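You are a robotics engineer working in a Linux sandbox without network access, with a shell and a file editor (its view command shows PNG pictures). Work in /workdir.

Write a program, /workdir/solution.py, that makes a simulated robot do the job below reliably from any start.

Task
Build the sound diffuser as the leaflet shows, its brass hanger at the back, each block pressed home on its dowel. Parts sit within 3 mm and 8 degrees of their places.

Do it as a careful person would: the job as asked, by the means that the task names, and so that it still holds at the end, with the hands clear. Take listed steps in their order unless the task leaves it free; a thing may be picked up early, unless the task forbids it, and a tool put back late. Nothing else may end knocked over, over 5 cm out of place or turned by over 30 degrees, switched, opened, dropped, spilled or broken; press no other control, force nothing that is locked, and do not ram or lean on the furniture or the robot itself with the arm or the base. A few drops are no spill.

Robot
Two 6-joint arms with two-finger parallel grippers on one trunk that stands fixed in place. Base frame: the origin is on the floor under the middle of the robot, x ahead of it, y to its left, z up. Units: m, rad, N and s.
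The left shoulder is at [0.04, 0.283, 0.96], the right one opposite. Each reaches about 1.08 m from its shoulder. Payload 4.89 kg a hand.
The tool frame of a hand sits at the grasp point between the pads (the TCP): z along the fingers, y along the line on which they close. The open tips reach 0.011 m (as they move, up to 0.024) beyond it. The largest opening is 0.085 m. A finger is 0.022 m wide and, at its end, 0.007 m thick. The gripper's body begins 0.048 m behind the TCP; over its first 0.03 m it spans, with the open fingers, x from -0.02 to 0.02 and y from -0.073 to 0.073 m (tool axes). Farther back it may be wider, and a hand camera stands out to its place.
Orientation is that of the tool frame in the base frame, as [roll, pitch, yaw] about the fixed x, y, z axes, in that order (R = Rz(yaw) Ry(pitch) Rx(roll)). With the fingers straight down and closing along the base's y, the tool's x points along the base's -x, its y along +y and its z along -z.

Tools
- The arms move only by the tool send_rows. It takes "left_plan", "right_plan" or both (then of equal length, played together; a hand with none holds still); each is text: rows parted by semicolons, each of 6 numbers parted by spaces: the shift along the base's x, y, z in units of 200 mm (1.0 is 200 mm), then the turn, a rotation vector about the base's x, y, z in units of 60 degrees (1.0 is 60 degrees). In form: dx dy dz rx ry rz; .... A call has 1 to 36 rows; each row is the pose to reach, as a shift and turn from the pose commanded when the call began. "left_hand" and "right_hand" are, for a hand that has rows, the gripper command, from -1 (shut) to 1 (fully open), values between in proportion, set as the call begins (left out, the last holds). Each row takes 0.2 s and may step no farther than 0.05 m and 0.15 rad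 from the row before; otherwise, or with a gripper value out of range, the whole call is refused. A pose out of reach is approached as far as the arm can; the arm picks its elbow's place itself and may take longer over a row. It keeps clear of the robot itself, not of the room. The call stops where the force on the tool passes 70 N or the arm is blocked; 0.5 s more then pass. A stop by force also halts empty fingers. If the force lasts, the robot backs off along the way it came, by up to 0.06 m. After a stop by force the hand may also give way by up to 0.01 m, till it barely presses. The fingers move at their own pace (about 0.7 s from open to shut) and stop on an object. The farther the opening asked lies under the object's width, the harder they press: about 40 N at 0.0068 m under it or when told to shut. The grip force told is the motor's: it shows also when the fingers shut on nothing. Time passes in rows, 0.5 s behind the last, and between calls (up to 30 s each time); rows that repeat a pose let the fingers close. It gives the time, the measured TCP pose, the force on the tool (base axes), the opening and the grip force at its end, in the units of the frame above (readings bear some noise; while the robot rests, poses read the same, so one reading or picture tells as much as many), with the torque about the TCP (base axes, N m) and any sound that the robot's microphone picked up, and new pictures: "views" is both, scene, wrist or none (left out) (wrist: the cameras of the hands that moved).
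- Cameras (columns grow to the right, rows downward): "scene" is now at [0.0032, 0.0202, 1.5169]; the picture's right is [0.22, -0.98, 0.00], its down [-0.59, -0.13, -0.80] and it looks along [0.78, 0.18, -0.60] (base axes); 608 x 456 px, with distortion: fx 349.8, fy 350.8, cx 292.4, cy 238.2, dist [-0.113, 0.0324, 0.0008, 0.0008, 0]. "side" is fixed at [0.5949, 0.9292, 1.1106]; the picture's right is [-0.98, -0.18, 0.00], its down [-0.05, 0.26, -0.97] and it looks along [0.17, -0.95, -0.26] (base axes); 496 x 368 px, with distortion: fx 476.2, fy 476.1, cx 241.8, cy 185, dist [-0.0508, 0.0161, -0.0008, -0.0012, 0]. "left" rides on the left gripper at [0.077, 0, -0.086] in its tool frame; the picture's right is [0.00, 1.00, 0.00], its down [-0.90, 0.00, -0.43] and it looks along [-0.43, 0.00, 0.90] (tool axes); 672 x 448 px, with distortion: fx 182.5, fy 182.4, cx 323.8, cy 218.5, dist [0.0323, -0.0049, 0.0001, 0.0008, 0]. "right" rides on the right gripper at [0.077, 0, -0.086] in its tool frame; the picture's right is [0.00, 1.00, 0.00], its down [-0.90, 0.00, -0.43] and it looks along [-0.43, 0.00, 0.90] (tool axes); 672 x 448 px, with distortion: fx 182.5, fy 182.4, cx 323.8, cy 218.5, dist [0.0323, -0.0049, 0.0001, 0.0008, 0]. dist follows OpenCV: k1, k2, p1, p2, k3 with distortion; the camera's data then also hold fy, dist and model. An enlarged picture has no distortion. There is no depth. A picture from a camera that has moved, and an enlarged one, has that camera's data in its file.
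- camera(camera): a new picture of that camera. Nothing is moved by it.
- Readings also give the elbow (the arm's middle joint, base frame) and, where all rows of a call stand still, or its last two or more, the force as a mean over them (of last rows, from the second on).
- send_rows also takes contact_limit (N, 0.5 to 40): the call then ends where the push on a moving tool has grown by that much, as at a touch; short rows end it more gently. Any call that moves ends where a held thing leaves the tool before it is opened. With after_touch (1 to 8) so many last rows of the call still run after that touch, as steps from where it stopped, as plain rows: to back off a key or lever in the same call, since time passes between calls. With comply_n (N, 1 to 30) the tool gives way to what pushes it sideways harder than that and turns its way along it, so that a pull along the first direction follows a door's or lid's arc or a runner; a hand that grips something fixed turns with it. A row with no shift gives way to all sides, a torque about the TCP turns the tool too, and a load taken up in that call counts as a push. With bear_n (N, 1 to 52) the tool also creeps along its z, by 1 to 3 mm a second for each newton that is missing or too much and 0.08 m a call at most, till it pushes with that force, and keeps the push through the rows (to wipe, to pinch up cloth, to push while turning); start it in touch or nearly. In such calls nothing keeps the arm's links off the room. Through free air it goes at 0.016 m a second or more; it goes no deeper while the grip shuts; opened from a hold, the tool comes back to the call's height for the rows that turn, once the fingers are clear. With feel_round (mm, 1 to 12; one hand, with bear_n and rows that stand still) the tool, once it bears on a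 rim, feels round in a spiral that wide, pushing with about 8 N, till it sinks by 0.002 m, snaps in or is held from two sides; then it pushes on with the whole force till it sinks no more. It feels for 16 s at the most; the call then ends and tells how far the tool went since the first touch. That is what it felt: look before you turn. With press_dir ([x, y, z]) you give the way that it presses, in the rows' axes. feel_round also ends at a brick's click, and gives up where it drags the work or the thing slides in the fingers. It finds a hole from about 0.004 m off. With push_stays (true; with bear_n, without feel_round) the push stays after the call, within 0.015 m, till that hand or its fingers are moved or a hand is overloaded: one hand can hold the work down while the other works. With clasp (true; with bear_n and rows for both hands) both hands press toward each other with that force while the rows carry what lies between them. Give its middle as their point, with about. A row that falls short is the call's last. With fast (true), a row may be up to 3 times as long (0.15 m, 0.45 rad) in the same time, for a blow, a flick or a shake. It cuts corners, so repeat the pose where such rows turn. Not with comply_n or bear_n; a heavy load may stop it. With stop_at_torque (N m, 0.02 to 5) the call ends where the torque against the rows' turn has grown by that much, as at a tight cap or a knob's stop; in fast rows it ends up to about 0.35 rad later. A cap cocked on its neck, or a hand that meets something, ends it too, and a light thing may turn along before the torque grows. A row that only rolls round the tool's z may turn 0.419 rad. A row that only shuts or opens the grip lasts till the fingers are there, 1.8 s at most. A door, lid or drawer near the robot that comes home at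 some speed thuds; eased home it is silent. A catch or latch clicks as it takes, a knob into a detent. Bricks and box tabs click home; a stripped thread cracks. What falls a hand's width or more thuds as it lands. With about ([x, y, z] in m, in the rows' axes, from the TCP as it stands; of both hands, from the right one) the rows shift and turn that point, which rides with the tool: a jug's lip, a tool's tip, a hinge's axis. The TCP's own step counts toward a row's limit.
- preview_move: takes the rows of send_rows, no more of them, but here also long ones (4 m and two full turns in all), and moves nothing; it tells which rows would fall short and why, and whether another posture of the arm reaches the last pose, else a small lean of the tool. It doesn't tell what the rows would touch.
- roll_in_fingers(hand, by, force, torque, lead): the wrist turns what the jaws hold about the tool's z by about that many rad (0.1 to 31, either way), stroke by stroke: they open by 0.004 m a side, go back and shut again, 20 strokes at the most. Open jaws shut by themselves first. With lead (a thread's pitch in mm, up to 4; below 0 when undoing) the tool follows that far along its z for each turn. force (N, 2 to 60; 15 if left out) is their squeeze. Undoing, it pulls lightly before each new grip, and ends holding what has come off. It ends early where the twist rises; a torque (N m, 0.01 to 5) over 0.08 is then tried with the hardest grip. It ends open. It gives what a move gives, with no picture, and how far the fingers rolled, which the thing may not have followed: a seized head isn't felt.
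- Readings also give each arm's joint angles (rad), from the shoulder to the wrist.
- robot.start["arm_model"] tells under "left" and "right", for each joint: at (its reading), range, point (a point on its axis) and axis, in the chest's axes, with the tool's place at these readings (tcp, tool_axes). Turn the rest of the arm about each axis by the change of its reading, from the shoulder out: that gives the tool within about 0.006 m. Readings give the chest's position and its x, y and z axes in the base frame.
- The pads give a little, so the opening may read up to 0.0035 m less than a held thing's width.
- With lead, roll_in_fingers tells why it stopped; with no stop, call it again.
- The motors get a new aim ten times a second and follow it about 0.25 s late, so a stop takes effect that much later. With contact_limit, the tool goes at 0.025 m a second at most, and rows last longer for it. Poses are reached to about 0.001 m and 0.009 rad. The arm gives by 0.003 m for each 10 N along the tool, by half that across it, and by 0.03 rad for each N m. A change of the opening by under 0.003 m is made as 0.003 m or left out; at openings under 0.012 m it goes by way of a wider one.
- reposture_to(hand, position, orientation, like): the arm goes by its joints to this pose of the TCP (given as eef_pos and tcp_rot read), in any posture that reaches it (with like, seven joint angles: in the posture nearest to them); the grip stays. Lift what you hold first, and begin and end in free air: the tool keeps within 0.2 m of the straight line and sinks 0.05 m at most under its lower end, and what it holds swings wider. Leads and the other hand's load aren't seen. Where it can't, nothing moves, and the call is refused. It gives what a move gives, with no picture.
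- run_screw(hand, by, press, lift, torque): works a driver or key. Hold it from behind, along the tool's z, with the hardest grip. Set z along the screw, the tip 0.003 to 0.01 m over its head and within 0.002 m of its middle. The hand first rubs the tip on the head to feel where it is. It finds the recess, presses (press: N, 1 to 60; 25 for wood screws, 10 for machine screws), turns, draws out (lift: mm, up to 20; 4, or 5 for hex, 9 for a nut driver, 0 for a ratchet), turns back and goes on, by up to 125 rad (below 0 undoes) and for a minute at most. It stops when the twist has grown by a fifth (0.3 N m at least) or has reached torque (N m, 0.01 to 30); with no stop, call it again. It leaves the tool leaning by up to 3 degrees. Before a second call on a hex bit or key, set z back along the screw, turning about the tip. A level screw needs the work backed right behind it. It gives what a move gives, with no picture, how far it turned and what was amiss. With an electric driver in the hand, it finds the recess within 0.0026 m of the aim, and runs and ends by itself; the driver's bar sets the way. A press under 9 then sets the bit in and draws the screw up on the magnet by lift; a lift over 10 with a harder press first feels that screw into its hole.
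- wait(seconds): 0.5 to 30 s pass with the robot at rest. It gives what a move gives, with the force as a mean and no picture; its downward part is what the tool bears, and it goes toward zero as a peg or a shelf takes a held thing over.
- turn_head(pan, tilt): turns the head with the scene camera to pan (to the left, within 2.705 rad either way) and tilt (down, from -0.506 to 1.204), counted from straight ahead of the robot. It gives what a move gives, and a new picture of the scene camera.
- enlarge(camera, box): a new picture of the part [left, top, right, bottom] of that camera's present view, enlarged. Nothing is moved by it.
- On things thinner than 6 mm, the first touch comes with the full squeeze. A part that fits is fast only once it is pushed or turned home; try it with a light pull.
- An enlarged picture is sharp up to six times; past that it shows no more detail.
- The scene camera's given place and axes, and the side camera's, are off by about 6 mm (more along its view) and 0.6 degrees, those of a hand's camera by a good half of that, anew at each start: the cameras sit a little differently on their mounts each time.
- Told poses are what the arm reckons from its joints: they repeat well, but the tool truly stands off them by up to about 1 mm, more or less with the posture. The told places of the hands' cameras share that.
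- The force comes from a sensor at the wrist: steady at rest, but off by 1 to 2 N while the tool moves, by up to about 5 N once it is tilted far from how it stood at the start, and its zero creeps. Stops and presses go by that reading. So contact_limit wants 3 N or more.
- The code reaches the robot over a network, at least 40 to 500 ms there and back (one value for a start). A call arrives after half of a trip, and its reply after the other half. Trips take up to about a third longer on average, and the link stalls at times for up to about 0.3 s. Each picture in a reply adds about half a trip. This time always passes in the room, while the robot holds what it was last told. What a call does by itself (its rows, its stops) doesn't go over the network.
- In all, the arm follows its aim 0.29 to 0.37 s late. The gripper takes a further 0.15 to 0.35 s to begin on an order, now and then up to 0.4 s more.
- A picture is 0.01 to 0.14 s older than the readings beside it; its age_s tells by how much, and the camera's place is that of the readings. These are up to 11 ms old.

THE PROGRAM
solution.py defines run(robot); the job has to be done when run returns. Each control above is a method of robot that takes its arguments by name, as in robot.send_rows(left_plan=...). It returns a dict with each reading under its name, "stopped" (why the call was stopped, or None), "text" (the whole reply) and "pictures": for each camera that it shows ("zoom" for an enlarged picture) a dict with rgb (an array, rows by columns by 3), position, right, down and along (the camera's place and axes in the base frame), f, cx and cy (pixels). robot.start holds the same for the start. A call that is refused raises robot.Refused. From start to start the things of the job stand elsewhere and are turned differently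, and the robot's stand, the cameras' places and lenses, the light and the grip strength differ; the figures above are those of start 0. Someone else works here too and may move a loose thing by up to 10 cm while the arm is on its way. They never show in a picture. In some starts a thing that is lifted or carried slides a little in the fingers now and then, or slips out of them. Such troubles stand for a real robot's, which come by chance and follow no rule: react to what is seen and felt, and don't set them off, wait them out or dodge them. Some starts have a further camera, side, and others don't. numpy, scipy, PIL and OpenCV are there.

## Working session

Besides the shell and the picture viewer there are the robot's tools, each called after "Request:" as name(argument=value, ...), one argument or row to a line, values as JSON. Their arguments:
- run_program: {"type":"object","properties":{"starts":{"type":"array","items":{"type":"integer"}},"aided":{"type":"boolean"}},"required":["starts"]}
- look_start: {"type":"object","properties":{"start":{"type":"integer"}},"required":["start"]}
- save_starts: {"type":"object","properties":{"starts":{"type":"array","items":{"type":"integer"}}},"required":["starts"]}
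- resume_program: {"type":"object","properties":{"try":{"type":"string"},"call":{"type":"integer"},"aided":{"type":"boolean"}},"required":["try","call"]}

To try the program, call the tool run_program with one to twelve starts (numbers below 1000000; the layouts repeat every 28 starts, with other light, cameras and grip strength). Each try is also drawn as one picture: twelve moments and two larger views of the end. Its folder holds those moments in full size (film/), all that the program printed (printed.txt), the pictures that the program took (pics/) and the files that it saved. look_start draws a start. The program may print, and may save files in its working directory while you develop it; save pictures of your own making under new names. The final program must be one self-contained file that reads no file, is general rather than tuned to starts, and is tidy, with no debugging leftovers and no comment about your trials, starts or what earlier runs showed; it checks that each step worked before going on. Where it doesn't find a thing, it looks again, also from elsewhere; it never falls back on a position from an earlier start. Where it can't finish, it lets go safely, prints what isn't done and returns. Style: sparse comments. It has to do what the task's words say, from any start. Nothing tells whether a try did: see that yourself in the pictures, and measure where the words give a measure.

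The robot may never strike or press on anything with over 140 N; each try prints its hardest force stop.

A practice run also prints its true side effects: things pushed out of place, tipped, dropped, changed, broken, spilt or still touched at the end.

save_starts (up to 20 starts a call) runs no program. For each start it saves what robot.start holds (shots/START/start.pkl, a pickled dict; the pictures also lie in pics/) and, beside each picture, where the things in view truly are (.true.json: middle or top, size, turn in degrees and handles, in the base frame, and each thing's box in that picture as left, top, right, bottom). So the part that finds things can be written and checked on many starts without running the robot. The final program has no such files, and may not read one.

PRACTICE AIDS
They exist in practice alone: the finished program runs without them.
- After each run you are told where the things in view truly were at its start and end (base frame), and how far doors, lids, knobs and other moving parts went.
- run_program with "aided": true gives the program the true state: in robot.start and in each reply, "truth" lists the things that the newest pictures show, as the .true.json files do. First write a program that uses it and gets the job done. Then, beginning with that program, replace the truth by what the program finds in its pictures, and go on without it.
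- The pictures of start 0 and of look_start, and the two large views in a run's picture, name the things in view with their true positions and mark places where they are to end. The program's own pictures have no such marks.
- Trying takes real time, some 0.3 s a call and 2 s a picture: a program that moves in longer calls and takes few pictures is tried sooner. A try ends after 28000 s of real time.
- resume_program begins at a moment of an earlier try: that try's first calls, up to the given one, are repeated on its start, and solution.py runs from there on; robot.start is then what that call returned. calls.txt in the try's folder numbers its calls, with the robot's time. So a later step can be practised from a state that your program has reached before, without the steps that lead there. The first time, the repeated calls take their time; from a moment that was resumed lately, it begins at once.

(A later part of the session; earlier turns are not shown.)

```bash
cd /workdir && cat parts/a_base.py parts/b_view.py parts/c_robot.py
```

```text
"""Builds the sound diffuser: reads the leaflet, finds the blocks, stands them up and presses them on."""
import collections
import copy
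import functools
import itertools

import cv2
import numpy as np
from scipy.optimize import least_squares, linear_sum_assignment
from scipy.spatial.transform import Rotation

X, Y, Z = np.eye(3)
HANDS = ("left", "right")


def unit(v):
    v = np.asarray(v, float)
    return v / np.maximum(np.linalg.norm(v, axis=-1, keepdims=True), 1e-12)


def dot(a, b):
    return np.sum(a * b, axis=-1)


def rot(vector):
    return Rotation.from_rotvec(vector).as_matrix()


def rotvec(matrix):
    return Rotation.from_matrix(matrix).as_rotvec()


def pose(R=np.eye(3), p=(0, 0, 0)):
    T = np.zeros((*np.broadcast_shapes(np.shape(R)[:-2], np.shape(p)[:-1]), 4, 4))
    T[..., :3, :3], T[..., :3, 3], T[..., 3, 3] = R, p, 1
    return T


def inv(T):
    return np.linalg.inv(T)


def apply(T, points):
    return np.asarray(points) @ T[:3, :3].T + T[:3, 3]


def shifted(T, shift):
    T = T.copy()
    T[..., :3, 3] += shift
    return T


def nudged(T, step):
    """T shifted by step[:3] and turned about its own origin by step[3:], both in the outer frame."""
    return pose(rot(step[3:6]) @ T[:3, :3], T[:3, 3] + step[:3])


def between(A, B, s):
    return pose(rot(s * rotvec(B[:3, :3] @ A[:3, :3].T)) @ A[:3, :3], (1 - s) * A[:3, 3] + s * B[:3, 3])


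def gap(A, B):
    return np.linalg.norm(A[:3, 3] - B[:3, 3]), np.linalg.norm(rotvec(B[:3, :3] @ A[:3, :3].T))


def angle_about(axis, a, b):
    return np.arctan2(dot(axis, np.cross(a, b)), dot(a, b) - dot(a, axis) * dot(b, axis))


def level(T):
    return pose(rot(angle_about(Z, X, T[:3, 0]) * Z), T[:3, 3])


def tool_down(p, lean=0.0, heading=0.0, roll=0.0):
    """Tool pose whose fingers lean from straight down toward the heading, rolled about their own line."""
    return pose(rot(heading * Z) @ rot(-lean * Y) @ np.diag([-1.0, 1, -1]) @ rot(roll * Z), p)


class Kinematics:
    """Closed-form kinematics of one arm, in the posture that it starts in."""

    def __init__(self, model, chest):
        keep = [i for i, axis in enumerate(model["axis"]) if np.any(axis)]
        self.at = np.array(model["at"])[keep]
        self.range = np.array(model["range"])[keep]
        self.axis = unit(np.array(model["axis"])[keep] @ chest[:3, :3].T)
        self.point = apply(chest, np.array(model["point"])[keep])
        axes = Rotation.from_matrix(np.array(model["tool_axes"]).T).as_matrix()
        self.tool = chest @ pose(axes, model["tcp"])
        z = self.tool[:3, 2]
        self.hand = (self.tool[:3, 3] - self.point[4]) @ z
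        knuckle = self.tool[:3, 3] - self.hand * z
        self.normal = unit(self.axis[1] * np.sign(self.axis[1] @ Y) * [1, 1, 0])
        self.base = np.r_[self.point[0, :2], self.point[1, 2]]
        self.side = (knuckle - self.base) @ self.normal
        self.offset = (knuckle - self.point[4]) @ unit(np.cross(z, self.normal))
        flat = np.array([np.cross(self.normal, Z), Z])
        self.upper = np.linalg.norm(flat @ (self.point[2] - self.point[1]))
        self.fore = np.linalg.norm(flat @ (self.point[3] - self.point[2]))
        self.fore_side = (self.point[3] - self.base) @ self.normal
        self.sign = np.sign([self.axis[0] @ Z, *(self.axis[1:4] @ self.normal),
                             self.axis[4] @ np.cross(z, self.normal), self.axis[5] @ z])
        self.zero = self._angles(self.tool)[0]

    def _angles(self, T):
        z, knuckle = T[..., :3, 2], T[..., :3, 3] - self.hand * T[..., :3, 2]
        d = knuckle - self.base
        swing = np.arctan2(d[..., 1], d[..., 0]) - np.arcsin(
            np.clip(self.side / np.hypot(d[..., 0], d[..., 1]), -1, 1))
        out = np.stack([np.cos(swing), np.sin(swing), 0 * swing], -1)
        normal = np.cross(Z, out)
        link = unit(np.cross(z, normal))
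        wrist = knuckle - self.offset * link
        r, h = dot(wrist - self.base, out), (wrist - self.base)[..., 2]
        span = np.hypot(r, h)
        bend = np.arccos(np.clip((span ** 2 - self.upper ** 2 - self.fore ** 2) / (2 * self.upper * self.fore), -1, 1))
        lift = np.arctan2(r, h) - np.arctan2(self.fore * np.sin(bend), self.upper + self.fore * np.cos(bend))
        pitch = np.arctan2(dot(link, out), link[..., 2]) - lift - bend
        angles = np.stack([swing, lift, bend, pitch, angle_about(link, normal, z),
                           angle_about(z, link, T[..., :3, 0])], -1)
        elbow = self.base + self.upper * (np.sin(lift)[..., None] * out + np.cos(lift)[..., None] * Z)
        fore_end = wrist + (self.fore_side - self.side) * normal
        return angles, self.upper + self.fore - span, (elbow, fore_end, wrist, knuckle)

    def solve(self, T, reserve=0.012):
        """Joint angles, whether they are reached with some reserve, and the points of the arm's links."""
        angles, spare, links = self._angles(T)
        q = self.at + self.sign * (angles - self.zero)
        middle = self.range.mean(1)
        q = (q - middle + np.pi) % (2 * np.pi) - np.pi + middle
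        inside = np.all((q > self.range[:, 0] + 0.08) & (q < self.range[:, 1] - 0.08), axis=-1)
        return q, inside & (spare > reserve) & (np.abs(np.sin(angles[..., 4])) > 0.4), links

    def forward(self, q):
        T = np.tile(np.eye(4), (len(q), 1, 1))
        for axis, point, turn in zip(self.axis, self.point, (q - self.at).T):
            R = rot(turn[:, None] * axis)
            T = T @ pose(R, point - R @ point)
        return T @ self.tool


CORNERS = np.array(list(itertools.product((-1, 1), repeat=3)), float)


class View:
    """An undistorted picture with its camera's pose."""

    def __init__(self, picture, mount=np.eye(4), hidden=()):
        self.image = np.asarray(picture["rgb"], np.float32)
        axes = np.array([picture["right"], picture["down"], picture["along"]]).T
        self.told = pose(Rotation.from_matrix(axes).as_matrix(), picture["position"])
        self.T = self.told @ mount
        self.f = picture["f"]
        self.centre = np.array([picture["cx"], picture["cy"]])
        self.hidden = list(hidden)

    @property
    def eye(self):
        return self.T[:3, 3]

    def moved(self, motion):
        view = copy.copy(self)
        view.T, view.hidden = motion @ self.T, [(motion @ T, half) for T, half in self.hidden]
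        return view

    def project(self, points):
        q = (points - self.eye) @ self.T[:3, :3]
        return self.centre + self.f * q[..., :2] / np.maximum(q[..., 2:], 1e-3)

    def inside(self, uv, margin=2):
        h, w = self.image.shape[:2]
        return np.all((uv > margin) & (uv < [w - 1 - margin, h - 1 - margin]), axis=-1)

    def sample(self, uv, image=None):
        image = self.image if image is None else image
        flat = np.clip(uv, -9, 9999).reshape(-1, 2).astype(np.float32)
        grid = np.vstack([flat, np.zeros((1024 - len(flat) % 1024, 2), np.float32)]).reshape(-1, 1024, 2)
        out = cv2.remap(image, grid, None, cv2.INTER_LINEAR, borderMode=cv2.BORDER_REPLICATE)
        return out.reshape(-1, *image.shape[2:])[:len(flat)].reshape(*uv.shape[:-1], *image.shape[2:])

    def sees(self, points, boxes=()):
        """Which points lie in the picture with no box (pose, half size) in front of them."""
        seen = self.inside(self.project(points)).ravel()
        rays = (points - self.eye).reshape(-1, 3)
        directions = unit(rays)
        for T, half in [*boxes, *self.hidden]:
            offset = T[:3, 3] - self.eye
            close = seen & (directions @ offset * np.abs(directions @ offset) > offset @ offset - half @ half)
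            if close.any():
                start, ray = -offset @ T[:3, :3], rays[close] @ T[:3, :3] + 1e-12
                a, b = (-half - start) / ray, (half - start) / ray
                near, far = np.minimum(a, b).max(-1), np.maximum(a, b).min(-1)
                seen[close] = ~((near < far) & (far > 0) & (near < 0.995))
        return seen.reshape(points.shape[:-1])

    def tint(self):
        """How much each pixel looks like each kind of block."""
        r, g, b = np.moveaxis(np.log(cv2.GaussianBlur(self.image, (0, 0), 1) + 8), -1, 0)
        red, yellow = r - g, g - b

        def over(value, limit, soft=0.08):
            return np.clip((value - limit) / soft + 0.5, 0, 1)

        return np.stack([over(red, 0.66, 0.15),
                         over(red, 0.07) * over(0.5, red) * over(yellow, 0.14) * over(yellow, red - 0.06),
                         over(-0.25, red, 0.15),
                         over(red, 0.13) * over(0.72, red, 0.15) * over(red, yellow - 0.02) * over(4.9, g, 0.3)], -1)

    def strokes(self):
        """Straight edges beside a block's colour: the rays to their ends, and the colours."""
        detector = cv2.createLineSegmentDetector(cv2.LSD_REFINE_STD, 0.8, 0.7, 1.2)
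        found = [detector.detect(np.uint8(np.clip(np.log(self.image[..., c] / 25 + 1) * 105, 0, 255)))[0] for c in (0, 2)]
        ends = np.concatenate([f for f in found if f is not None] + [np.zeros((0, 1, 4))]).reshape(-1, 2, 2)
        ends = ends[np.linalg.norm(ends[:, 1] - ends[:, 0], axis=1) > 14]
        twin = np.linalg.norm(ends.mean(1)[:, None] - ends.mean(1), axis=-1) < 2
        ends = ends[~np.tril(twin, -1).any(1)]
        normal = unit(ends[:, 1] - ends[:, 0]) @ [[0, 3], [-3, 0]]
        along = np.einsum("sk,nkd->nsd", [[0.75, 0.25], [0.5, 0.5], [0.25, 0.75]], ends)
        tints = np.maximum(*(self.sample(along + side * normal[:, None], self.tint).mean(1) for side in (1, -1))) > 0.5
        rays = np.concatenate([(ends - self.centre) / self.f, np.ones((len(ends), 2, 1))], -1)
        return rays[tints.any(1)], tints[tints.any(1)]

    def grain(self):
        """The colour structure tensor: its trace and its two oriented parts."""
        down, right = np.gradient(cv2.GaussianBlur(np.log(self.image + 25), (0, 0), 0.7), axis=(0, 1))
        xx, yy, xy = dot(right, right), dot(down, down), dot(right, down)
        return cv2.GaussianBlur(np.stack([xx + yy, xx - yy, 2 * xy], -1), (0, 0), 0.8)

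    def edginess(self, points, directions):
        """How well the picture shows an edge of that direction at each point, from -1 to 1."""
        uv = self.project(points)
        along = unit(self.project(points + 0.001 * directions) - uv)
        grain = self.sample(uv, self.grain)
        u, v = along[..., 0], along[..., 1]
        return (grain[..., 1] * (v * v - u * u) - grain[..., 2] * 2 * u * v) / (grain[..., 0] + 0.0005)

    def profiles(self, segments, offsets):
        """Colour steps across each segment at the given pixel offsets, and the segments' normals."""
        a, b = self.project(segments[:, 0]), self.project(segments[:, 1])
        normal = unit(b - a) @ [[0, 1], [-1, 0]]
        along = a[:, None] + np.linspace(0.08, 0.92, 7)[:, None] * (b - a)[:, None]
        points = along[:, :, None] + offsets[:, None, :, None] * normal[:, None, None]
        colour = self.sample(points).mean(1)
        step = np.linalg.norm(colour[:, 2:] - colour[:, :-2], axis=-1)
        return step, colour[:, 1:-1].mean(-1), (a + b) / 2, normal

    def find_edges(self, segments, reach):
        """For each segment the likeliest picture edge within reach (m): point, normal and contrast."""
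        scale = self.f / ((segments.mean(1) - self.eye) @ self.T[:3, 2])
        grid = np.arange(-9, 10)
        spacing = np.maximum(reach * scale / 7, 0.6)
        step, light, middle, normal = self.profiles(segments, spacing[:, None] * grid)
        peak = (step[:, 1:-1] >= step[:, :-2]) & (step[:, 1:-1] >= step[:, 2:])
        contrast = step[:, 1:-1] / (light[:, 1:-1] + 30)
        k = np.argmax(peak * np.sqrt(contrast) * np.exp(-0.5 * (grid[2:-2] / 5.0) ** 2), axis=1)
        rows = np.arange(len(k))
        lo, top, hi = step[rows, k], step[rows, k + 1], step[rows, k + 2]
        offset = (grid[2:-2][k] + np.clip(0.5 * (hi - lo) / (2 * top - lo - hi + 1e-6), -0.5, 0.5)) * spacing
        return middle + offset[:, None] * normal, normal, contrast[rows, k] * peak[rows, k], scale


def box_segments(half, length=0.01):
    """Short pieces of a box's edges, with the normals of the two faces that meet at each."""
    segments, normals = [], []
    for axis in range(3):
        u, v = np.eye(3)[[(axis + 1) % 3, (axis + 2) % 3]]
        cuts = np.linspace(-half[axis] + 0.001, half[axis] - 0.001, max(2, round(2 * half[axis] / length)) + 1)
        for su, sv in itertools.product((-1, 1), repeat=2):
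            points = (su * u + sv * v) * half + cuts[:, None] * np.eye(3)[axis]
            segments.append(np.stack([points[:-1], points[1:]], 1))
            normals.append(np.tile([su * u, sv * v], (len(cuts) - 1, 1, 1)))
    return np.concatenate(segments), np.concatenate(normals)


def facing(segments, normals, eye):
    """How squarely each of a segment's two faces is turned to the eye."""
    return dot(normals, unit(eye - segments.mean(1))[:, None])


def fit_edges(sights, place, start, prior, reaches):
    """Finds the parameters that lay model segments on picture edges.

    sights(x) lists (view, model segments) that are visible, place(x, view, points) gives their pixels,
    and prior holds each parameter's spread. Returns the parameters, their covariance and the share of
    the segments that lie on an edge.
    """
    x, covariance, share = np.array(start, float), np.diag(np.square(prior)), 0.0
    for reach in reaches:
        found = []
        for view, local, world in sights(x):
            if len(local):
                found.append((view, local.mean(1), *view.find_edges(world, reach)))
        if not found:
            break

        def misses(x):
            return np.concatenate([dot(place(x, v, p) - at, n) / s for v, p, at, n, _, s in found])

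        contrast, scale = (np.concatenate([f[i] for f in found]) for i in (4, 5))
        noise = np.hypot(0.25 / scale, 0.00008)
        trust = np.clip(contrast / 0.08, 0, 1) ** 2 / noise ** 2
        width = np.maximum(0.3 * reach, 2 * noise)
        miss = misses(x)
        J = np.stack([(misses(x + 1e-5 * e) - miss) / 1e-5 for e in np.eye(len(x))], 1)
        for _ in range(4):
            weight = trust / (1 + (miss / width) ** 2) ** 2
            covariance = np.linalg.inv(J.T @ (J * weight[:, None]) + np.diag(np.power(prior, -2.0)))
            step = -covariance @ (J.T @ (weight * miss) + (x - start) / np.square(prior))
            x, miss = x + step, miss + J @ step
        share = np.mean(np.clip(contrast / 0.05, 0, 1) * (np.abs(miss) < np.maximum(3 * noise, 0.0005)))
    return x, covariance, share


CAMERA = pose(rot([-0.3487, -0.3487, 1.5427]), [0.077, 0, -0.086])
OPEN, ROOM, SLIDE = 0.048, 0.015, 0.008
GIVE = 0.0009  # m that the arm yields for each newton, at most


class Trouble(Exception):
    """A step didn't go as planned."""


def box(low, high, T=np.eye(4)):
    low, high = np.array(low, float), np.array(high, float)
    return T @ pose(p=(low + high) / 2), np.abs(high - low) / 2


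def fingertip(opening):
    """How far the finger tips stand beyond the TCP at this opening."""
    return np.sqrt(0.0575 ** 2 - (opening / 2 - 0.0057) ** 2) - 0.033


def tip_corners(tools, opening):
    corners = [[-0.011, 0, fingertip(opening)], [0.011, 0, fingertip(opening)]]
    return tools[..., None, :3, 3] + corners @ np.swapaxes(tools[..., :3, :3], -1, -2)


def raised(tools, height):
    """Tool poses lifted in the plane of the pads."""
    return shifted(tools, height * unit(Z - tools[..., 2:3, 1] * tools[..., :3, 1]))


def gripper_boxes(opening):
    """The hand in its tool frame: two pads first, then the rest of the fingers, the body and the camera."""
    w, tip = opening / 2, fingertip(opening)
    fingers = [([-0.011, w, tip - 0.038], [0.011, w + 0.007, tip]),
               ([-0.008, w + 0.006, tip - 0.045], [0.008, w + 0.014, tip - 0.006]),
               ([-0.0195, w, tip - 0.06], [0.0195, w + 0.011, tip - 0.037]),
               ([-0.015, w, tip - 0.075], [0.015, w + 0.033, tip - 0.042])]
    boxes = [box(np.multiply(a, [1, s, 1]), np.multiply(b, [1, s, 1])) for a, b in fingers for s in (1, -1)]
    return boxes + [box([-0.02, -0.073, -0.1], [0.02, 0.073, -0.048]),
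                    box([-0.038, -0.038, -0.29], [0.038, 0.038, -0.098]),
                    box([-0.055, -0.02, -0.12], [-0.03, 0.02, -0.08]),
                    box([-0.016, -0.016, -0.028], [0.016, 0.016, 0.001], CAMERA)]


def link_box(a, b, radius):
    along = unit(b - a)
    across = unit(np.cross(along, [0.02, 0.03, 1]))
    half = np.linalg.norm(b - a, axis=-1)[..., None] / 2 * X + radius
    return pose(np.stack([along, across, np.cross(along, across)], -1), (a + b) / 2), half


def clearance(boxes, obstacles, cap=0.03):
    """The least gap (up to cap) of each box, given as arrays of poses and half sizes, to the obstacles."""
    A, half = boxes[0].reshape(-1, 4, 4), np.broadcast_to(boxes[1], (*boxes[0].shape[:-2], 3)).reshape(-1, 3)
    gaps = np.full(len(A), cap)
    if len(obstacles) and len(A):
        B, other = (np.array(part) for part in zip(*obstacles))
        bounds = [dot(np.abs(T[:, :3, :3]), h[:, None]) for T, h in ((A, half), (B, other))]
        near = np.abs(A[:, None, :3, 3] - B[:, :3, 3]) < bounds[0][:, None] + bounds[1] + cap
        i, j = np.nonzero(near.all(-1))
        a, b = A[i, :3, :3].transpose(0, 2, 1), B[j, :3, :3].transpose(0, 2, 1)
        axes = np.concatenate([a, b, unit(np.cross(a[:, :, None], b[:, None]).reshape(-1, 9, 3) + 1e-9)], 1)
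        apart = (np.abs(dot(axes, (A[i, :3, 3] - B[j, :3, 3])[:, None]))
                 - dot(np.abs(axes @ A[i, :3, :3]), half[i, None]) - dot(np.abs(axes @ B[j, :3, :3]), other[j, None]))
        np.minimum.at(gaps, i, apart.max(1))
    return gaps.reshape(boxes[0].shape[:-2])


class Hand:
    def __init__(self, name, start):
        self.name = name
        self.side = 1 if name == "left" else -1
        self.kin = Kinematics(start["arm_model"][name], pose(np.array(start["chest axes"]).T, start["chest position"]))
        self.park = tool_down([0.76, 0.45 * self.side, 1.05])
        self.held, self.grasp = None, None
        self.read(start)
        self.aim = self.now

    def read(self, reply):
        turn = Rotation.from_euler("xyz", reply[self.name + "_tcp_rot"]).as_matrix()
        self.now = pose(turn, reply[self.name + "_eef_pos"])
        self.opening = reply[self.name + "_opening"]
        self.force = np.array(reply[self.name + "_force"])

    def shape(self, poses, opening=None):
        """Boxes of the hand at these poses and of its wrist and forearm."""
        local, half = (np.array(part) for part in zip(*gripper_boxes(self.opening if opening is None else opening)))
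        elbow, fore_end, wrist, knuckle = self.kin.solve(poses)[2]
        links = [link_box(wrist, knuckle, 0.046), link_box(fore_end, wrist, 0.048), link_box(elbow, fore_end, 0.042)]
        return (np.concatenate([poses[:, None] @ local, np.stack([T for T, _ in links], 1)], 1),
                np.concatenate([np.tile(half, (len(poses), 1, 1)), np.stack([h for _, h in links], 1)], 1))

    def boxes(self, at=None, margin=0.0):
        T, half = self.shape((self.now if at is None else at)[None])
        return list(zip(T[0], half[0] + margin))

    def leeway(self, poses, obstacles):
        """The gap that the arm and what it holds keep from the obstacles at each pose."""
        gaps = clearance(self.shape(poses), obstacles, 0.02).min(1)
        for sag in (0, SLIDE) if self.held else ():
            gaps = np.minimum(gaps, clearance((shifted(poses @ inv(self.grasp), -sag * Z), self.held.half), obstacles))
        return gaps

    def swing(self, start, goal, rise=0.0):
        """Poses from start to goal with the joints turning evenly, arched up by about rise."""
        a, b = self.kin.solve(np.array([start, goal]))[0]
        s = np.linspace(0, 1, 8 + int(np.abs(b - a).max() / 0.03 + gap(start, goal)[0] / 0.01 + rise / 0.005))[:, None]
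        arch = np.sqrt(np.clip(np.sin(np.pi * s), 0, 1)) * rise / 0.8 * self.kin.sign * [0, -1, 0, 1, 0, 0]
        return self.kin.forward(a + s * (b - a) + arch)

    def route(self, goal, obstacles, cruise):
        """Rows that go up, across and down to the goal with enough room; an empty hand keeps above cruise."""
        if np.all(np.less(gap(self.aim, goal), (0.001, 0.01))):
            return [goal]
        columns = []
        for end in (self.aim, goal):
            column = np.array([raised(end, height) for height in np.arange(0, 0.2, 0.01)])
            column = column[:1 + np.argmin(np.r_[self.kin.solve(column[1:])[1], False])]
            T, half = self.shape(column)
            low = (T[..., 2, 3] - dot(np.abs(T[..., 2, :3]), half)).min(1) < cruise
            column = column[0 if self.held else low[:-1].sum():]
            columns.append(column[np.minimum(self.leeway(column, obstacles), ROOM).argmax():])
        best = (-np.inf, None)
        for lift, rise in ((0, 0), (0.03, 0), (0.03, 0.03), (0.06, 0.03), (0.06, 0.07), (0.1, 0.07), (0.13, 0.15)):
            level = min(column[0, 2, 3] for column in columns) + lift
            tops = [column[min(np.searchsorted(column[:, 2, 3], level), len(column) - 1)] for column in columns]
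            path = self.swing(*tops, rise)
            gaps = self.leeway(path, obstacles)
            if gaps.min() > best[0]:
                best = (gaps.min(), [tops[0], *path[1:-1], tops[1]])
            if gaps.min() > min(ROOM, gaps[0], gaps[-1]) - 0.003:
                break
        path = best[1]
        up = thin_out(self.aim, path[:1], 0.032) + path[:1] if gap(self.aim, path[0])[0] > 0.001 else []
        down = path[-1:] + thin_out(path[-1], [goal], 0.032) if gap(goal, path[-1])[0] > 0.001 else []
        return up + thin_out(path[0], path[1:]) + down


def thin_out(start, path, stride=0.047):
    """The fewest of a dense path's poses that keep every row within its limits."""
    rows, last = [start], start
    for T in path:
        distance, angle = gap(rows[-1], T)
        if (distance > stride or angle > 0.142) and last is not rows[-1]:
            rows.append(last)
            distance, angle = gap(last, T)
        if distance > stride or angle > 0.142:
            count, first = 1 + int(max(distance / stride, angle / 0.142)), rows[-1]
            rows += [between(first, T, (i + 1) / count) for i in range(count - 1)]
        last = T
    return rows[1:] + [last]


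class Body:
    """The robot's two hands and its cameras."""

    def __init__(self, robot):
        self.robot = robot
        self.hands = [Hand(name, robot.start) for name in HANDS]
        self.raw = dict(robot.start["pictures"])
        self.mounts = {camera: np.eye(4) for camera in (None, *self.hands)}
        self.heard = ""

    def other(self, hand):
        return self.hands[hand is self.hands[0]]

    def send(self, plans, grips=None, **options):
        """Plays rows of poses for each hand in plans; returns why it stopped early, or None."""
        count = max(len(rows) for rows in plans.values())
        orders = {hand.name + "_hand": float(np.clip(width / 0.0425 - 1, -1, 1)) for hand, width in (grips or {}).items()}
        for first in range(0, count, 36):
            for hand, rows in plans.items():
                part = np.array((rows + rows[-1:] * count)[first:min(first + 36, count)])
                shift = (part[:, :3, 3] - hand.aim[:3, 3]) / 0.2
                turn = rotvec(part[:, :3, :3] @ hand.aim[:3, :3].T) / (np.pi / 3)
                orders[hand.name + "_plan"] = ";".join(" ".join(f"{v:.5f}" for v in row) for row in np.hstack([shift, turn]))
                hand.aim = part[-1]
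            reply = self.robot.send_rows(**orders, **options)
            self.heard += str(reply.get("heard", ""))
            for hand in self.hands:
                hand.read(reply)
            if reply["stopped"]:
                for hand in plans:
                    hand.aim = hand.now
                return reply["stopped"]
        return None

    def together(self, plans):
        """The plans, one of them delayed if need be so that the arms keep apart; None if no delay will do."""
        left, right = (hand.shape(np.array([hand.aim, *plans[hand]])) for hand in self.hands)
        counts = np.array([len(plans[hand]) for hand in self.hands])

        @functools.cache
        def apart(i, j):
            return clearance((left[0][i], left[1][i]), list(zip(right[0][j], right[1][j]))).min()

        need = min(0.025, apart(0, 0) - 0.003)
        for delays in ((0, 0), (0, 5), (5, 0), (0, counts[0]), (counts[1], 0)):
            if all(apart(*np.clip(step - np.array(delays), 0, counts)) > need for step in range(max(counts + delays) + 1)):
                return {hand: [hand.aim] * delay + plans[hand] for hand, delay in zip(self.hands, delays)}
        return None

    def travel(self, hand, goal, obstacles, cruise, aside=None):
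        """Takes a hand to the goal through free air, and the other one to aside or else out of its way."""
        other = self.other(hand)
        rows = hand.route(goal, obstacles, cruise)
        for place in (other.aim if aside is None else aside, other.park):
            plans = self.together({hand: rows, other: other.route(place, obstacles, cruise)})
            if plans:
                break
        else:
            raise Trouble("the arms are in each other's way")
        stopped = self.send(plans)
        if stopped:
            raise Trouble(f"a move was stopped ({stopped})")
        for each in self.hands:
            astray = np.any(np.greater(gap(each.aim, each.now), (0.0013, 0.013)))
            each.aim = between(each.aim, each.now, 1 if astray else 0.15)

    def move(self, hand, *goals, **options):
        """A straight move through the goals."""
        rows = [hand.aim]
        for goal in goals:
            rows += thin_out(rows[-1], [goal], 0.02)
        return self.send({hand: rows[1:]}, **options)

    def push(self, hand, force):
        """Presses straight down with about that force and eases off again."""
        rows = [shifted(hand.aim, -depth * Z) for depth in np.linspace(0, force * GIVE, 10)[1:]]
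        if not self.send({hand: rows}, contact_limit=force):
            self.move(hand, hand.now)

    def grip(self, hand, width):
        self.send({hand: [hand.aim]}, {hand: width})

    def turn_head(self, target):
        offset = target - self.raw["scene"]["position"]
        reply = self.robot.turn_head(pan=float(np.arctan2(offset[1], offset[0])),
                                     tilt=float(np.arctan2(-offset[2], np.hypot(*offset[:2]))))
        self.raw["scene"] = reply["pictures"]["scene"]

    def look(self, hand, points=None, frame=None):
        """An enlarged picture by a hand's camera (the head's with no hand) of these points or of a frame."""
        name = hand.name if hand else "scene"
        raw = self.raw[name]
        size = np.array(raw["rgb"].shape[1::-1], float)
        if frame is None:
            q = apply(inv(hand.now @ CAMERA if hand else View(raw).T), points)
            q = np.clip(q[:, :2] / np.maximum(q[:, 2:], 0.02), -1.9, 1.9)
            square = dot(q, q)[:, None]
            uv = [raw["cx"], raw["cy"]] + raw["f"] * q * (1 + raw["dist"][0] * square + raw["dist"][1] * square ** 2)
            low, high = np.clip(uv.min(0), 0, size), np.clip(uv.max(0), 0, size)
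            half = size / 2 * np.clip(((high - low + 8) / size).max(), 1 / 6, 1)
            middle = np.clip((low + high) / 2, half, size - half)
            frame = [*(middle - half), *(middle + half)]
        picture = self.robot.enlarge(camera=name, box=[int(round(v)) for v in frame])["pictures"]["zoom"]
        hidden = [part for each in self.hands for part in each.boxes(margin=0.0015)[:9 if each is hand else None]]
        view = View(picture, self.mounts[hand], hidden)
        view.hand = hand
        return view
```

```bash
cd /workdir && cat parts/d_board.py parts/e_blocks.py parts/f_bench.py
```

```text
PITCH, DOWEL_RADIUS, DOWEL_HEIGHT = 0.04, 0.004, 0.014
DOWELS = np.array([[(1.5 - row) * PITCH, (2 - column) * PITCH, 0] for row in range(4) for column in range(5)])
BOARD_HALF = np.array([0.086, 0.112, 0.009])
MOUNT_SPREAD = [0.0025, 0.0025, 0.005, 0.005, 0.005, 0.005]


def board_segments(eye):
    """Outlines of the dowels and of the board's top, in the board's frame, as seen from the eye."""
    near = unit((eye - DOWELS) * [1, 1, 0])

    def rim(degrees, height, radius=DOWEL_RADIUS):
        angle = np.radians(degrees)
        return DOWELS + radius * (np.cos(angle) * near + np.sin(angle) * np.cross(Z, near)) + height * Z

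    pieces = [(rim(side, 0.001), rim(side, 0.011)) for side in (90, -90)]
    pieces += [(rim(a, 0), rim(a + 35, 0)) for a in (-35, 0)]
    pieces += [(rim(a, DOWEL_HEIGHT, 0.003), rim(a + 35, DOWEL_HEIGHT, 0.003)) for a in (145, 180)]
    segments, normals = box_segments(BOARD_HALF, 0.007)
    top = segments[np.any(normals[..., 2] > 0, axis=1)] - BOARD_HALF[2] * Z
    return np.concatenate([*(np.stack(piece, 1) for piece in pieces), top])


def spot_board(view, around, span=0.36):
    """The board pose whose grid of dowels best matches the picture's small busy spots, and its score."""
    busy = np.hypot(*np.gradient(cv2.GaussianBlur(np.log(view.image.mean(-1) + 20), (0, 0), 0.7)))
    kernel = np.zeros((61, 81), np.float32)
    kernel[::10, ::10] = -1 / 43
    kernel[::20, ::20] = 1 / 20
    steps = np.arange(-span - 0.1, span + 0.1, 0.002)
    grid = np.stack(np.broadcast_arrays(steps[:, None], steps, DOWEL_HEIGHT / 2), -1)
    best = (-1.0, None)
    for lift, turn in itertools.product(np.arange(-0.09, 0.1, 0.03), np.arange(-0.3, 0.31, 0.06)):
        T = pose(rot(turn * Z), around + lift * Z)
        uv = view.project(apply(T, grid))
        level = np.log(cv2.GaussianBlur(view.sample(uv, busy), (0, 0), 1.7) + 0.004)
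        level = 0.6 * np.tanh((level - cv2.blur(level, (20, 20))) / 0.6) * view.inside(uv)
        score = cv2.filter2D(level, -1, kernel)[50:-50, 50:-50]
        at = np.unravel_index(score.argmax(), score.shape)
        if score[at] > best[0]:
            best = (score[at], T @ pose(p=[*steps[np.add(at, 50)], 0]))
    return best[1], best[0]


def best_shifts(view, segments, span, depth=0.0, count=1):
    """The distinct shifts across (and along) the line of sight that lay the most segments on edges."""
    ray = segments.mean((0, 1)) - view.eye
    right = unit(np.cross(view.T[:3, 1], ray))
    steps = np.arange(-round(span / 0.0012), round(span / 0.0012) + 1) * 0.0012
    depths = np.arange(-round(depth / 0.02), round(depth / 0.02) + 1) * 0.02
    shifts = np.array(list(itertools.product(steps, steps, depths))) @ [right, unit(np.cross(ray, right)), ray]
    score = view.edginess(segments.mean(1) + shifts[:, None], unit(segments[:, 1] - segments[:, 0])).mean(1)
    best = []
    while len(best) < count and score.max() > -1:
        best.append(shifts[score.argmax()])
        score[np.linalg.norm(np.cross(shifts - best[-1], unit(ray)), axis=1) < 0.002] = -1
    return best


def board_marks(view, board, placed=(), boxes=()):
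    """The edges of the board, its dowels and its blocks that the view sees, in the board's frame."""
    screens = [*boxes, *(block.box for block in placed)]
    dowels = apply(board, board_segments(apply(inv(board), view.eye)))
    blocks = [outline(view, block.kind, block.T, screens)[2] for block in placed]
    return apply(inv(board), np.concatenate([dowels[view.sees(dowels.mean(1), screens)], *blocks]))


def fit_board(view, guess, prior, span, depth=0.0, marks=None):
    """The board's pose as this view sees it, with its covariance and the number of edges that agree."""
    def visible(T):
        local = board_marks(view, T) if marks is None else marks[view.sees(apply(T, marks.mean(1)))]
        return view, local, apply(T, local)

    def fit(T):
        x, covariance, share = fit_edges(lambda x: [visible(nudged(T, x))],
                                         lambda x, v, p: v.project(apply(nudged(T, x), p)),
                                         np.zeros(6), prior, (0.003, 0.002, 0.0015, 0.001, 0.001))
        return nudged(T, x), covariance, share * len(visible(T)[1])

    if len(visible(guess)[1]) < 20:
        return guess, np.diag(np.square(prior)), 0
    return max((fit(shifted(guess, shift)) for shift in best_shifts(view, visible(guess)[2], span, depth, 6)),
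               key=lambda result: result[2])


def calibrate(sightings, guess, felt=None):
    """The level board pose and the cameras' mounts that best explain the sightings and the felt height."""
    cameras = list(dict.fromkeys(view.hand for view, _, _ in sightings))
    spread = np.r_[1, 1, 1, 1, np.outer([1 if hand else 2 for hand in cameras], MOUNT_SPREAD).ravel()]

    def unpack(x):
        mounts = {hand: nudged(np.eye(4), x[4 + 6 * i:10 + 6 * i]) for i, hand in enumerate(cameras)}
        return nudged(level(guess), [*x[:3], 0, 0, x[3]]), mounts

    def misses(x):
        board, mounts = unpack(x)
        out = [x / spread, [] if felt is None else [(board[2, 3] - felt) / 0.0004]]
        for view, seen, covariance in sightings:
            T = view.T @ inv(view.told @ mounts[view.hand]) @ board
            miss = np.r_[T[:3, 3] - seen[:3, 3], rotvec(T[:3, :3] @ seen[:3, :3].T)]
            total = 4 * covariance + np.diag(np.repeat([0.0006, 0.0015], 3) ** 2)
            out.append(np.linalg.solve(np.linalg.cholesky(total), miss))
        return np.concatenate(out)

    return unpack(least_squares(misses, np.zeros(len(spread)), x_scale=0.003, loss="soft_l1", f_scale=2).x)


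NAMES = ("red", "natural", "teal", "brown")
WIDTH = 0.038
HALVES = np.array([[WIDTH, WIDTH, length] for length in (0.03, 0.05, 0.07, 0.09)]) / 2
OUTLINES = [box_segments(half) for half in HALVES]
EDGES, EDGE_FACES = box_segments(np.ones(3), 0.6)
FACE_NORMALS = np.repeat(np.vstack([np.eye(3), -np.eye(3)]), 4, axis=0)
FACE_POINTS = np.array([n + 0.6 * c * (n == 0) for n in FACE_NORMALS[::4] for c in CORNERS if c @ n > 0])
FLIP = pose(rot(np.pi * X))


class Block:
    """A block's z axis runs from its hole to its blind end."""

    def __init__(self, kind, T):
        self.kind, self.T, self.half = kind, T, HALVES[kind]
        self.certainty, self.inspected, self.doubted = 0.0, False, False
        self.slot = None

    @property
    def box(self):
        return self.T, self.half

    @property
    def place(self):
        return self.T[:3, 3]

    def corners(self, margin=0.0):
        return apply(self.T, CORNERS * (self.half + margin))

    def seek_hole(self, views, boxes):
        """Weighs what the views show of the two end faces, and turns the frame to suit."""
        for view in views:
            self.certainty += hole_vote(view, self.T, self.half, boxes) - hole_vote(view, self.T @ FLIP, self.half, boxes)
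        if self.certainty < 0:
            self.T, self.certainty = self.T @ FLIP, -self.certainty


def hole_vote(view, T, half, boxes):
    """Above zero where the view shows a hole in the face at -z, below zero where it shows none."""
    grid = np.stack(np.meshgrid(*[np.linspace(-0.011, 0.011, 23)] * 2, [-half[2]]), -1)[:, :, 0]
    radius, points = np.linalg.norm(grid[..., :2], axis=-1), apply(T, grid)
    square = -T[:3, 2] @ unit(view.eye - points[11, 11])
    sharp = square * view.f / np.linalg.norm(view.eye - points[11, 11])
    if square < 0.22 or sharp < 300 or not view.sees(points[radius < 0.011][::5], boxes).all():
        return 0.0
    patch = cv2.GaussianBlur(view.sample(view.project(points)).mean(-1), (0, 0), 1)
    ring = (radius > 0.007) & (radius < 0.011)
    rest = patch - grid @ np.linalg.lstsq(grid[ring], patch[ring], rcond=None)[0]
    middle, around = (np.sqrt(np.mean(rest[part] ** 2)) / (patch[ring].mean() + 3) for part in (radius < 0.005, ring))
    if middle > 0.105:
        return float(np.clip(middle / around - 2.8, 0, 2))
    return -float(np.clip((0.085 - middle) / 0.025, 0, 2) * np.clip(square / 0.4, 0, 1) ** 2)


def outline(view, kind, T, boxes):
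    """The pieces of a block's edges that the view sees, in the block's frame and in the room."""
    segments, normals = OUTLINES[kind]
    local = segments[facing(segments, normals, apply(inv(T), view.eye)).max(1) > 0.12]
    local = local[view.sees(apply(T, local.mean(1)), boxes)]
    return view, local, apply(T, local)


def evidence(views, T, kinds, boxes=()):
    """For many block poses: the share of edges seen, the share of the right colour, and how much shows."""
    R, half = T[:, :3, :3], HALVES[kinds][:, None]
    sums = np.zeros((4, len(T)))
    for view in views:
        at = np.nonzero(view.inside(view.project(T[:, :3, 3]), -80))[0]
        eye = (view.eye - T[at, None, :3, 3]) @ R[at]
        for row, points, normals in ((0, EDGES.mean(1), EDGE_FACES), (2, FACE_POINTS, FACE_NORMALS[:, None])):
            points = points * half[at]
            i, j = np.nonzero(dot(normals, unit(eye - points)[:, :, None]).max(-1) > 0.15)
            world = dot(R[at[i]], points[i, j, None]) + T[at[i], :3, 3]
            seen = view.sees(world, boxes)
            i, j, world = at[i[seen]], j[seen], world[seen]
            if row == 0:
                value = view.edginess(world, dot(R[i], unit(EDGES[j, 1] - EDGES[j, 0])[:, None]))
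            else:
                value = view.sample(view.project(world), view.tint)[np.arange(len(i)), kinds[i]]
            sums[row:row + 2] += np.bincount(i, value, len(T)), np.bincount(i, minlength=len(T))
    return sums[0] / (sums[1] + 4), sums[2] / (sums[3] + 1), sums[1]


def merit(views, T, kinds, boxes):
    edges, colour, count = evidence(views, T, kinds, boxes)
    return edges * colour * count / (count + 15)


def space_lines(views, floor, boxes):
    """Straight edges that two views agree on and the others don't speak against, with their colours."""
    lines, tints = [np.zeros((0, 2, 3))], [np.zeros((0, 4), bool)]
    for a, b in itertools.combinations(views, 2):
        base = b.eye - a.eye
        if np.linalg.norm(base) < 0.04:
            continue
        rays_a, rays_b = (v.strokes[0] @ v.T[:3, :3].T for v in (a, b))
        planes_a, planes_b = (unit(np.cross(rays[:, 0], rays[:, 1])) for rays in (rays_a, rays_b))
        i, j = np.nonzero((a.strokes[1] @ b.strokes[1].T) & (np.abs(planes_a @ planes_b.T) < 0.985))
        depth = (planes_b[j] @ base)[:, None] / (dot(rays_a[i], planes_b[j, None]) + 1e-12)
        ends = a.eye + depth[..., None] * rays_a[i]
        keep = np.all((depth > 0.03) & (ends[..., 2] > floor - 0.004) & (ends[..., 2] < floor + 0.16), axis=1)
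        i, j, ends = i[keep], j[keep], ends[keep]
        depth = -(planes_a[i] @ base)[:, None] / (dot(rays_b[j], planes_a[i, None]) + 1e-12)
        along, length = unit(ends[:, 1] - ends[:, 0]), np.linalg.norm(ends[:, 1] - ends[:, 0], axis=1)
        other = np.sort(dot(b.eye + depth[..., None] * rays_b[j] - ends[:, :1], along[:, None]), axis=1)
        low, high = np.maximum(other[:, 0], 0), np.minimum(other[:, 1], length)
        whole = np.maximum(other[:, 1], length) - np.minimum(other[:, 0], 0)
        keep = (high - low > 0.014) & (high - low > 0.55 * whole) & (whole < 0.1) & (depth.min(1) > 0.03)
        lines.append((ends[:, :1] + np.stack([low, high], 1)[..., None] * along[:, None])[keep])
        tints.append((a.strokes[1][i] & b.strokes[1][j])[keep])
    lines, tints = np.concatenate(lines), np.concatenate(tints)
    points = np.einsum("sk,nkd->nsd", [[0.8, 0.2], [0.5, 0.5], [0.2, 0.8]], lines)
    along, support = unit(lines[:, 1] - lines[:, 0]), np.zeros(len(lines))
    for view in views:
        support += ((view.edginess(points, along[:, None]) - 0.3) * view.sees(points, boxes)).mean(1)
    support *= np.sqrt(np.linalg.norm(lines[:, 1] - lines[:, 0], axis=1))
    order = np.argsort(-support)[:np.sum(support > 0)]
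    key = np.round(np.hstack([lines.mean(1) / 0.004, np.abs(along) * 4, tints]))[order]
    order = order[np.sort(np.unique(key, axis=0, return_index=True)[1])][:2500]
    return lines[order], tints[order]


def guess_blocks(lines, tints, floor):
    """Every block pose that has two of the lines as edges at one corner."""
    along, middle = unit(lines[:, 1] - lines[:, 0]), lines.mean(1)
    i, j = np.nonzero(np.triu((np.abs(along @ along.T) < 0.12) & (tints @ tints.T)))
    offset, third = middle[j] - middle[i], unit(np.cross(along[i], along[j]))
    to_a, to_b = -dot(offset, along[i]), dot(offset, along[j])
    halves = np.linalg.norm(lines[:, 1] - lines[:, 0], axis=1) / 2
    spans = np.stack([np.abs(to_a) + halves[i], np.abs(to_b) + halves[j], 0 * to_a], 1)
    keep = ((np.abs(dot(offset, third)) < 0.003) & (np.abs(to_a) > halves[i] - 0.003) & (np.abs(to_b) > halves[j] - 0.003)
            & (spans.max(1) < 0.095))
    a, b = along[i] * np.sign(to_a)[:, None], along[j] * np.sign(to_b)[:, None]
    corner = (middle[i] + middle[j] - np.abs(to_a)[:, None] * a - np.abs(to_b)[:, None] * b) / 2
    plus, minus = unit(a + b), unit(a - b)
    poses, kinds = [], []
    for kind, long, side in itertools.product(range(4), range(3), (1, -1)):
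        size = 2 * np.roll(HALVES[kind], long + 1)
        at = keep & tints[i, kind] & tints[j, kind] & np.all(spans < size + 0.004, axis=1)
        axes = np.stack([unit(plus[at] + minus[at]), unit(plus[at] - minus[at]), side * third[at]], 1)
        centre = corner[at] + size / 2 @ axes
        z, x = axes[:, long], axes[:, long - 1]
        lowest = centre[:, 2] - np.abs(axes[..., 2]) @ size / 2
        poses.append(pose(np.stack([x, np.cross(z, x), z], -1), centre)[(lowest > floor - 0.005) & (lowest < floor + 0.125)])
        kinds.append(np.full(len(poses[-1]), kind))
    poses, kinds = np.concatenate(poses), np.concatenate(kinds)
    key = np.round(np.column_stack([kinds, poses[:, :3, 3] / 0.003, np.abs(poses[:, :3, 2]) * 8]))
    first = np.unique(key, axis=0, return_index=True)[1]
    return poses[first], kinds[first]


def fit_block(views, kind, T, boxes, prior=(0.003, 0.003, 0.003, 0.06, 0.06, 0.06), reaches=(0.003, 0.002, 0.0012)):
    views = [view for view in views if view.inside(view.project(T[:3, 3]), -80)]
    x = fit_edges(lambda x: [outline(view, kind, nudged(T, x), boxes) for view in views],
                  lambda x, view, points: view.project(apply(nudged(T, x), points)), np.zeros(6), prior, reaches)[0]
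    return nudged(T, x)


def fit_held(views, marks, kind, tool, grasp, boxes):
    """A held block's pose, measured against the marks in the same pictures, and the views trued by them."""
    def held(x):
        return tool @ nudged(inv(grasp), x[:6])

    def truing(x, view):
        return nudged(view.T, x[6 + 6 * views.index(view):][:6]) @ inv(view.T)

    def place(x, view, points):
        world = np.where(points[..., 3:] > 0, apply(held(x), points[..., :3]), points[..., :3])
        return apply(inv(truing(x, view)), world)

    def sights(x):
        for view, fixed in zip(views, marks):
            own = outline(view, kind, held(x), boxes)[1]
            points = np.concatenate([np.insert(own, 3, 1, axis=-1), np.insert(fixed, 3, 0, axis=-1)])
            yield view, points, place(x, view, points)

    prior = np.r_[0.004, 0.0008, 0.004, 0.001, 0.08, 0.001, np.tile(np.repeat([0.0008, 0.002], 3), len(views))]
    x = fit_edges(sights, lambda x, view, points: view.project(place(x, view, points)),
                  np.zeros(len(prior)), prior, (0.004, 0.003, 0.002, 0.0012, 0.001))[0]
    return held(x), [view.moved(truing(x, view)) for view in views]


def find_blocks(views, floor, solids, known, wanted):
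    """Up to the wanted number of each kind of block, apart from the solids and the known blocks."""
    found, wanted = [], list(wanted)
    boxes = solids + [block.box for block in known]
    poses, kinds = guess_blocks(*space_lines(views, floor, boxes), floor)
    for bar in (0.6, 0.5, 0.42):
        keep = (clearance((poses, HALVES[kinds]), boxes) > -0.005) & (np.take(wanted, kinds) > 0)
        poses, kinds = poses[keep], kinds[keep]
        merits = merit(views, poses, kinds, boxes)
        for i in np.argsort(-merits)[:np.sum(merits > 0.6 * bar)]:
            kind = kinds[i]
            if wanted[kind] and -0.005 < clearance((poses[i:i + 1], HALVES[kind]), boxes)[0] < 0.014:
                T = fit_block(views, kind, poses[i], boxes)
                if merit(views, T[None], kinds[i:i + 1], boxes)[0] > bar:
                    found.append(Block(kind, T))
                    boxes = boxes + [found[-1].box]
                    wanted[kind] -= 1
    for block in found:
        block.seek_hole(views, [box for box in boxes if box[0] is not block.T])
    return found


TRAY, TABLE = -0.018, -0.027


def chroma(colours):
    """Redness, yellowness and lightness on a logarithmic scale."""
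    r, g, b = np.moveaxis(np.log(colours + 8), -1, 0)
    return np.stack([r - g, g - b, g], -1)


def read_plan(view):
    """The kind of block on each dowel, from the leaflet's view from above; None where it isn't legible."""
    tone = chroma(cv2.GaussianBlur(view.image, (0, 0), 0.8))
    for dark in np.arange(5.4, 3.3, -0.15):
        ink = np.uint8(tone[..., 2] - tone[..., 1] < dark)
        count, labels, stats, _ = cv2.connectedComponentsWithStats(cv2.morphologyEx(ink, cv2.MORPH_OPEN, np.ones((4, 4))))
        for label in np.nonzero(stats[1:, cv2.CC_STAT_AREA] > 1500)[0] + 1:
            rim = max(cv2.findContours(np.uint8(labels == label), cv2.RETR_EXTERNAL, cv2.CHAIN_APPROX_NONE)[0], key=len)
            hull = cv2.approxPolyDP(cv2.convexHull(rim), 2, True)[:, 0].astype(np.float32)
            if not 4 <= len(hull) <= 14:
                continue
            quad = max((np.array(q) for q in itertools.combinations(hull, 4)), key=cv2.contourArea)
            for turn in range(4):
                plan = read_grid(view, tone, ink, np.roll(quad, turn, axis=0))
                if plan is not None:
                    return plan
    return None


def read_grid(view, tone, ink, quad):
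    """Reads the drawing with these corners (clockwise from the back left) if it shows hanger and blocks."""
    H = cv2.getPerspectiveTransform(np.float32(BOARD_HALF[:2] * [[1, 1], [1, -1], [-1, -1], [-1, 1]]), quad)

    def at(points, image):
        return view.sample(cv2.perspectiveTransform(np.float32(points).reshape(-1, 1, 2), H).reshape(np.shape(points)), image)

    if list(at([[0.096, 0.013], [0.096, -0.013], [-0.096, 0.013], [-0.096, -0.013]], ink) > 0) != [1, 1, 0, 0]:
        return None
    cells = at(DOWELS[:, None, :2] + 0.008 * CORNERS[::2, :2], tone)
    red, yellow, light = cells.mean(1).T
    likeness = np.stack([red - yellow / 2, light + yellow, -red, -light], 1)
    likeness = (likeness - likeness.mean(0)) / (likeness.std(0) + 1e-6)
    plan = linear_sum_assignment(np.repeat(likeness, 5, axis=1), maximize=True)[1] // 5
    means = np.array([cells[plan == kind].mean((0, 1)) for kind in range(4)])
    distances = np.linalg.norm(cells[:, :, None] - means, axis=-1)
    apart = np.sort(np.linalg.norm(means[:, None] - means, axis=-1))[:, 1].min()
    return plan if apart > 0.3 and np.all(distances.argmin(-1) == plan[:, None]) else None


def hanger_at_back(views, board):
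    """Whether the back edge of the board shows more brass than the front edge."""
    lead = 0.0
    for view in views:
        points = apply(board, [[[x, y, 0.002] for y in (-0.013, -0.009, 0.009, 0.013)] for x in (0.095, -0.095)])
        if view.sees(points).all():
            lead += np.subtract(*chroma(view.sample(view.project(points)))[..., 1].mean(1))
    return lead > 0


def table_tones(views, board, points, boxes):
    """The median tone of points given in the board's frame, over the views that see them."""
    points = apply(board, points)
    tones = np.ma.array([chroma(view.sample(view.project(points))) for view in views])
    tones[~np.array([view.sees(points, boxes) for view in views])] = np.ma.masked
    return np.ma.median(tones, axis=0).filled(np.nan)


def jig_boxes(board):
    cleats = [box([0.046 * sx, 0.072 * sy, TRAY], [0.098 * sx, 0.124 * sy, -0.007], board) for sx, sy in CORNERS[::2, :2]]
    return [box(-BOARD_HALF * [1, 1, 2], BOARD_HALF * [1, 1, 0], board), *cleats,
            box([-2, -2, TABLE - 0.3], [2, 2, TABLE], board)]


def measure_bench(views, board, boxes):
    """The grey tray's extent in the board's frame, and boxes round the leaflet and round other clutter."""
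    xs, ys = np.arange(-0.3, 0.3, 0.003), np.arange(-0.6, 0.6, 0.003)
    grid = np.stack(np.broadcast_arrays(xs[:, None], ys, TRAY), -1)
    tone = table_tones(views, board, grid, boxes)
    grey, wood = np.abs(tone[..., :2]).max(-1) < 0.25, tone[..., 1] > 0.28
    extent = []
    for axis, steps, across in ((0, xs, np.abs(ys) < 0.25), (1, ys, np.abs(xs + 0.04) < 0.1)):
        lead = np.compress(across, grey * 1.0 - wood, axis=1 - axis).sum(1 - axis)
        ends = steps[(lead < 0) & (np.abs(steps) > BOARD_HALF[axis] + 0.015)]
        extent.append([ends[ends < 0].max(initial=steps[0]) - 0.002, ends[ends > 0].min(initial=steps[-1]) + 0.002])
    side = np.abs(extent[1]).min()
    low, high = np.array([extent[0], [-side, side]]).T

    grid[..., 2] = TABLE
    tone = table_tones(views, board, grid, boxes)
    beside = np.any((grid[..., :2] < low - 0.015) | (grid[..., :2] > high + 0.015), axis=-1)
    strange = np.linalg.norm(tone[..., :2] - np.nanmedian(tone[beside & wood], axis=0)[:2], axis=-1) > 0.28
    strange = cv2.morphologyEx(np.uint8(strange & beside), cv2.MORPH_OPEN, np.ones((5, 5))) > 0
    behind = strange[:, np.abs(ys) < 0.15].mean(1) * (xs > 0) > 0.3
    back = xs[behind].min(initial=high[0] + 0.1) - 0.005
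    clutter = []
    for side, edge in ((-1, low[1]), (1, high[1])):
        spots = grid[strange & (side * ys > side * edge) & (xs[:, None] > low[0]) & (xs[:, None] < back)]
        while len(spots):
            front = spots[:, 0].min()
            inner = (side * spots[spots[:, 0] < front + 0.02, 1]).min()
            clutter.append(box([front, side * inner, TABLE], [1, side, TABLE + 0.08], board))
            spots = spots[side * spots[:, 1] < inner - 0.006]
    return low, high, box([back, -1, TABLE], [1, 1, TABLE + 0.32], board), clutter
```

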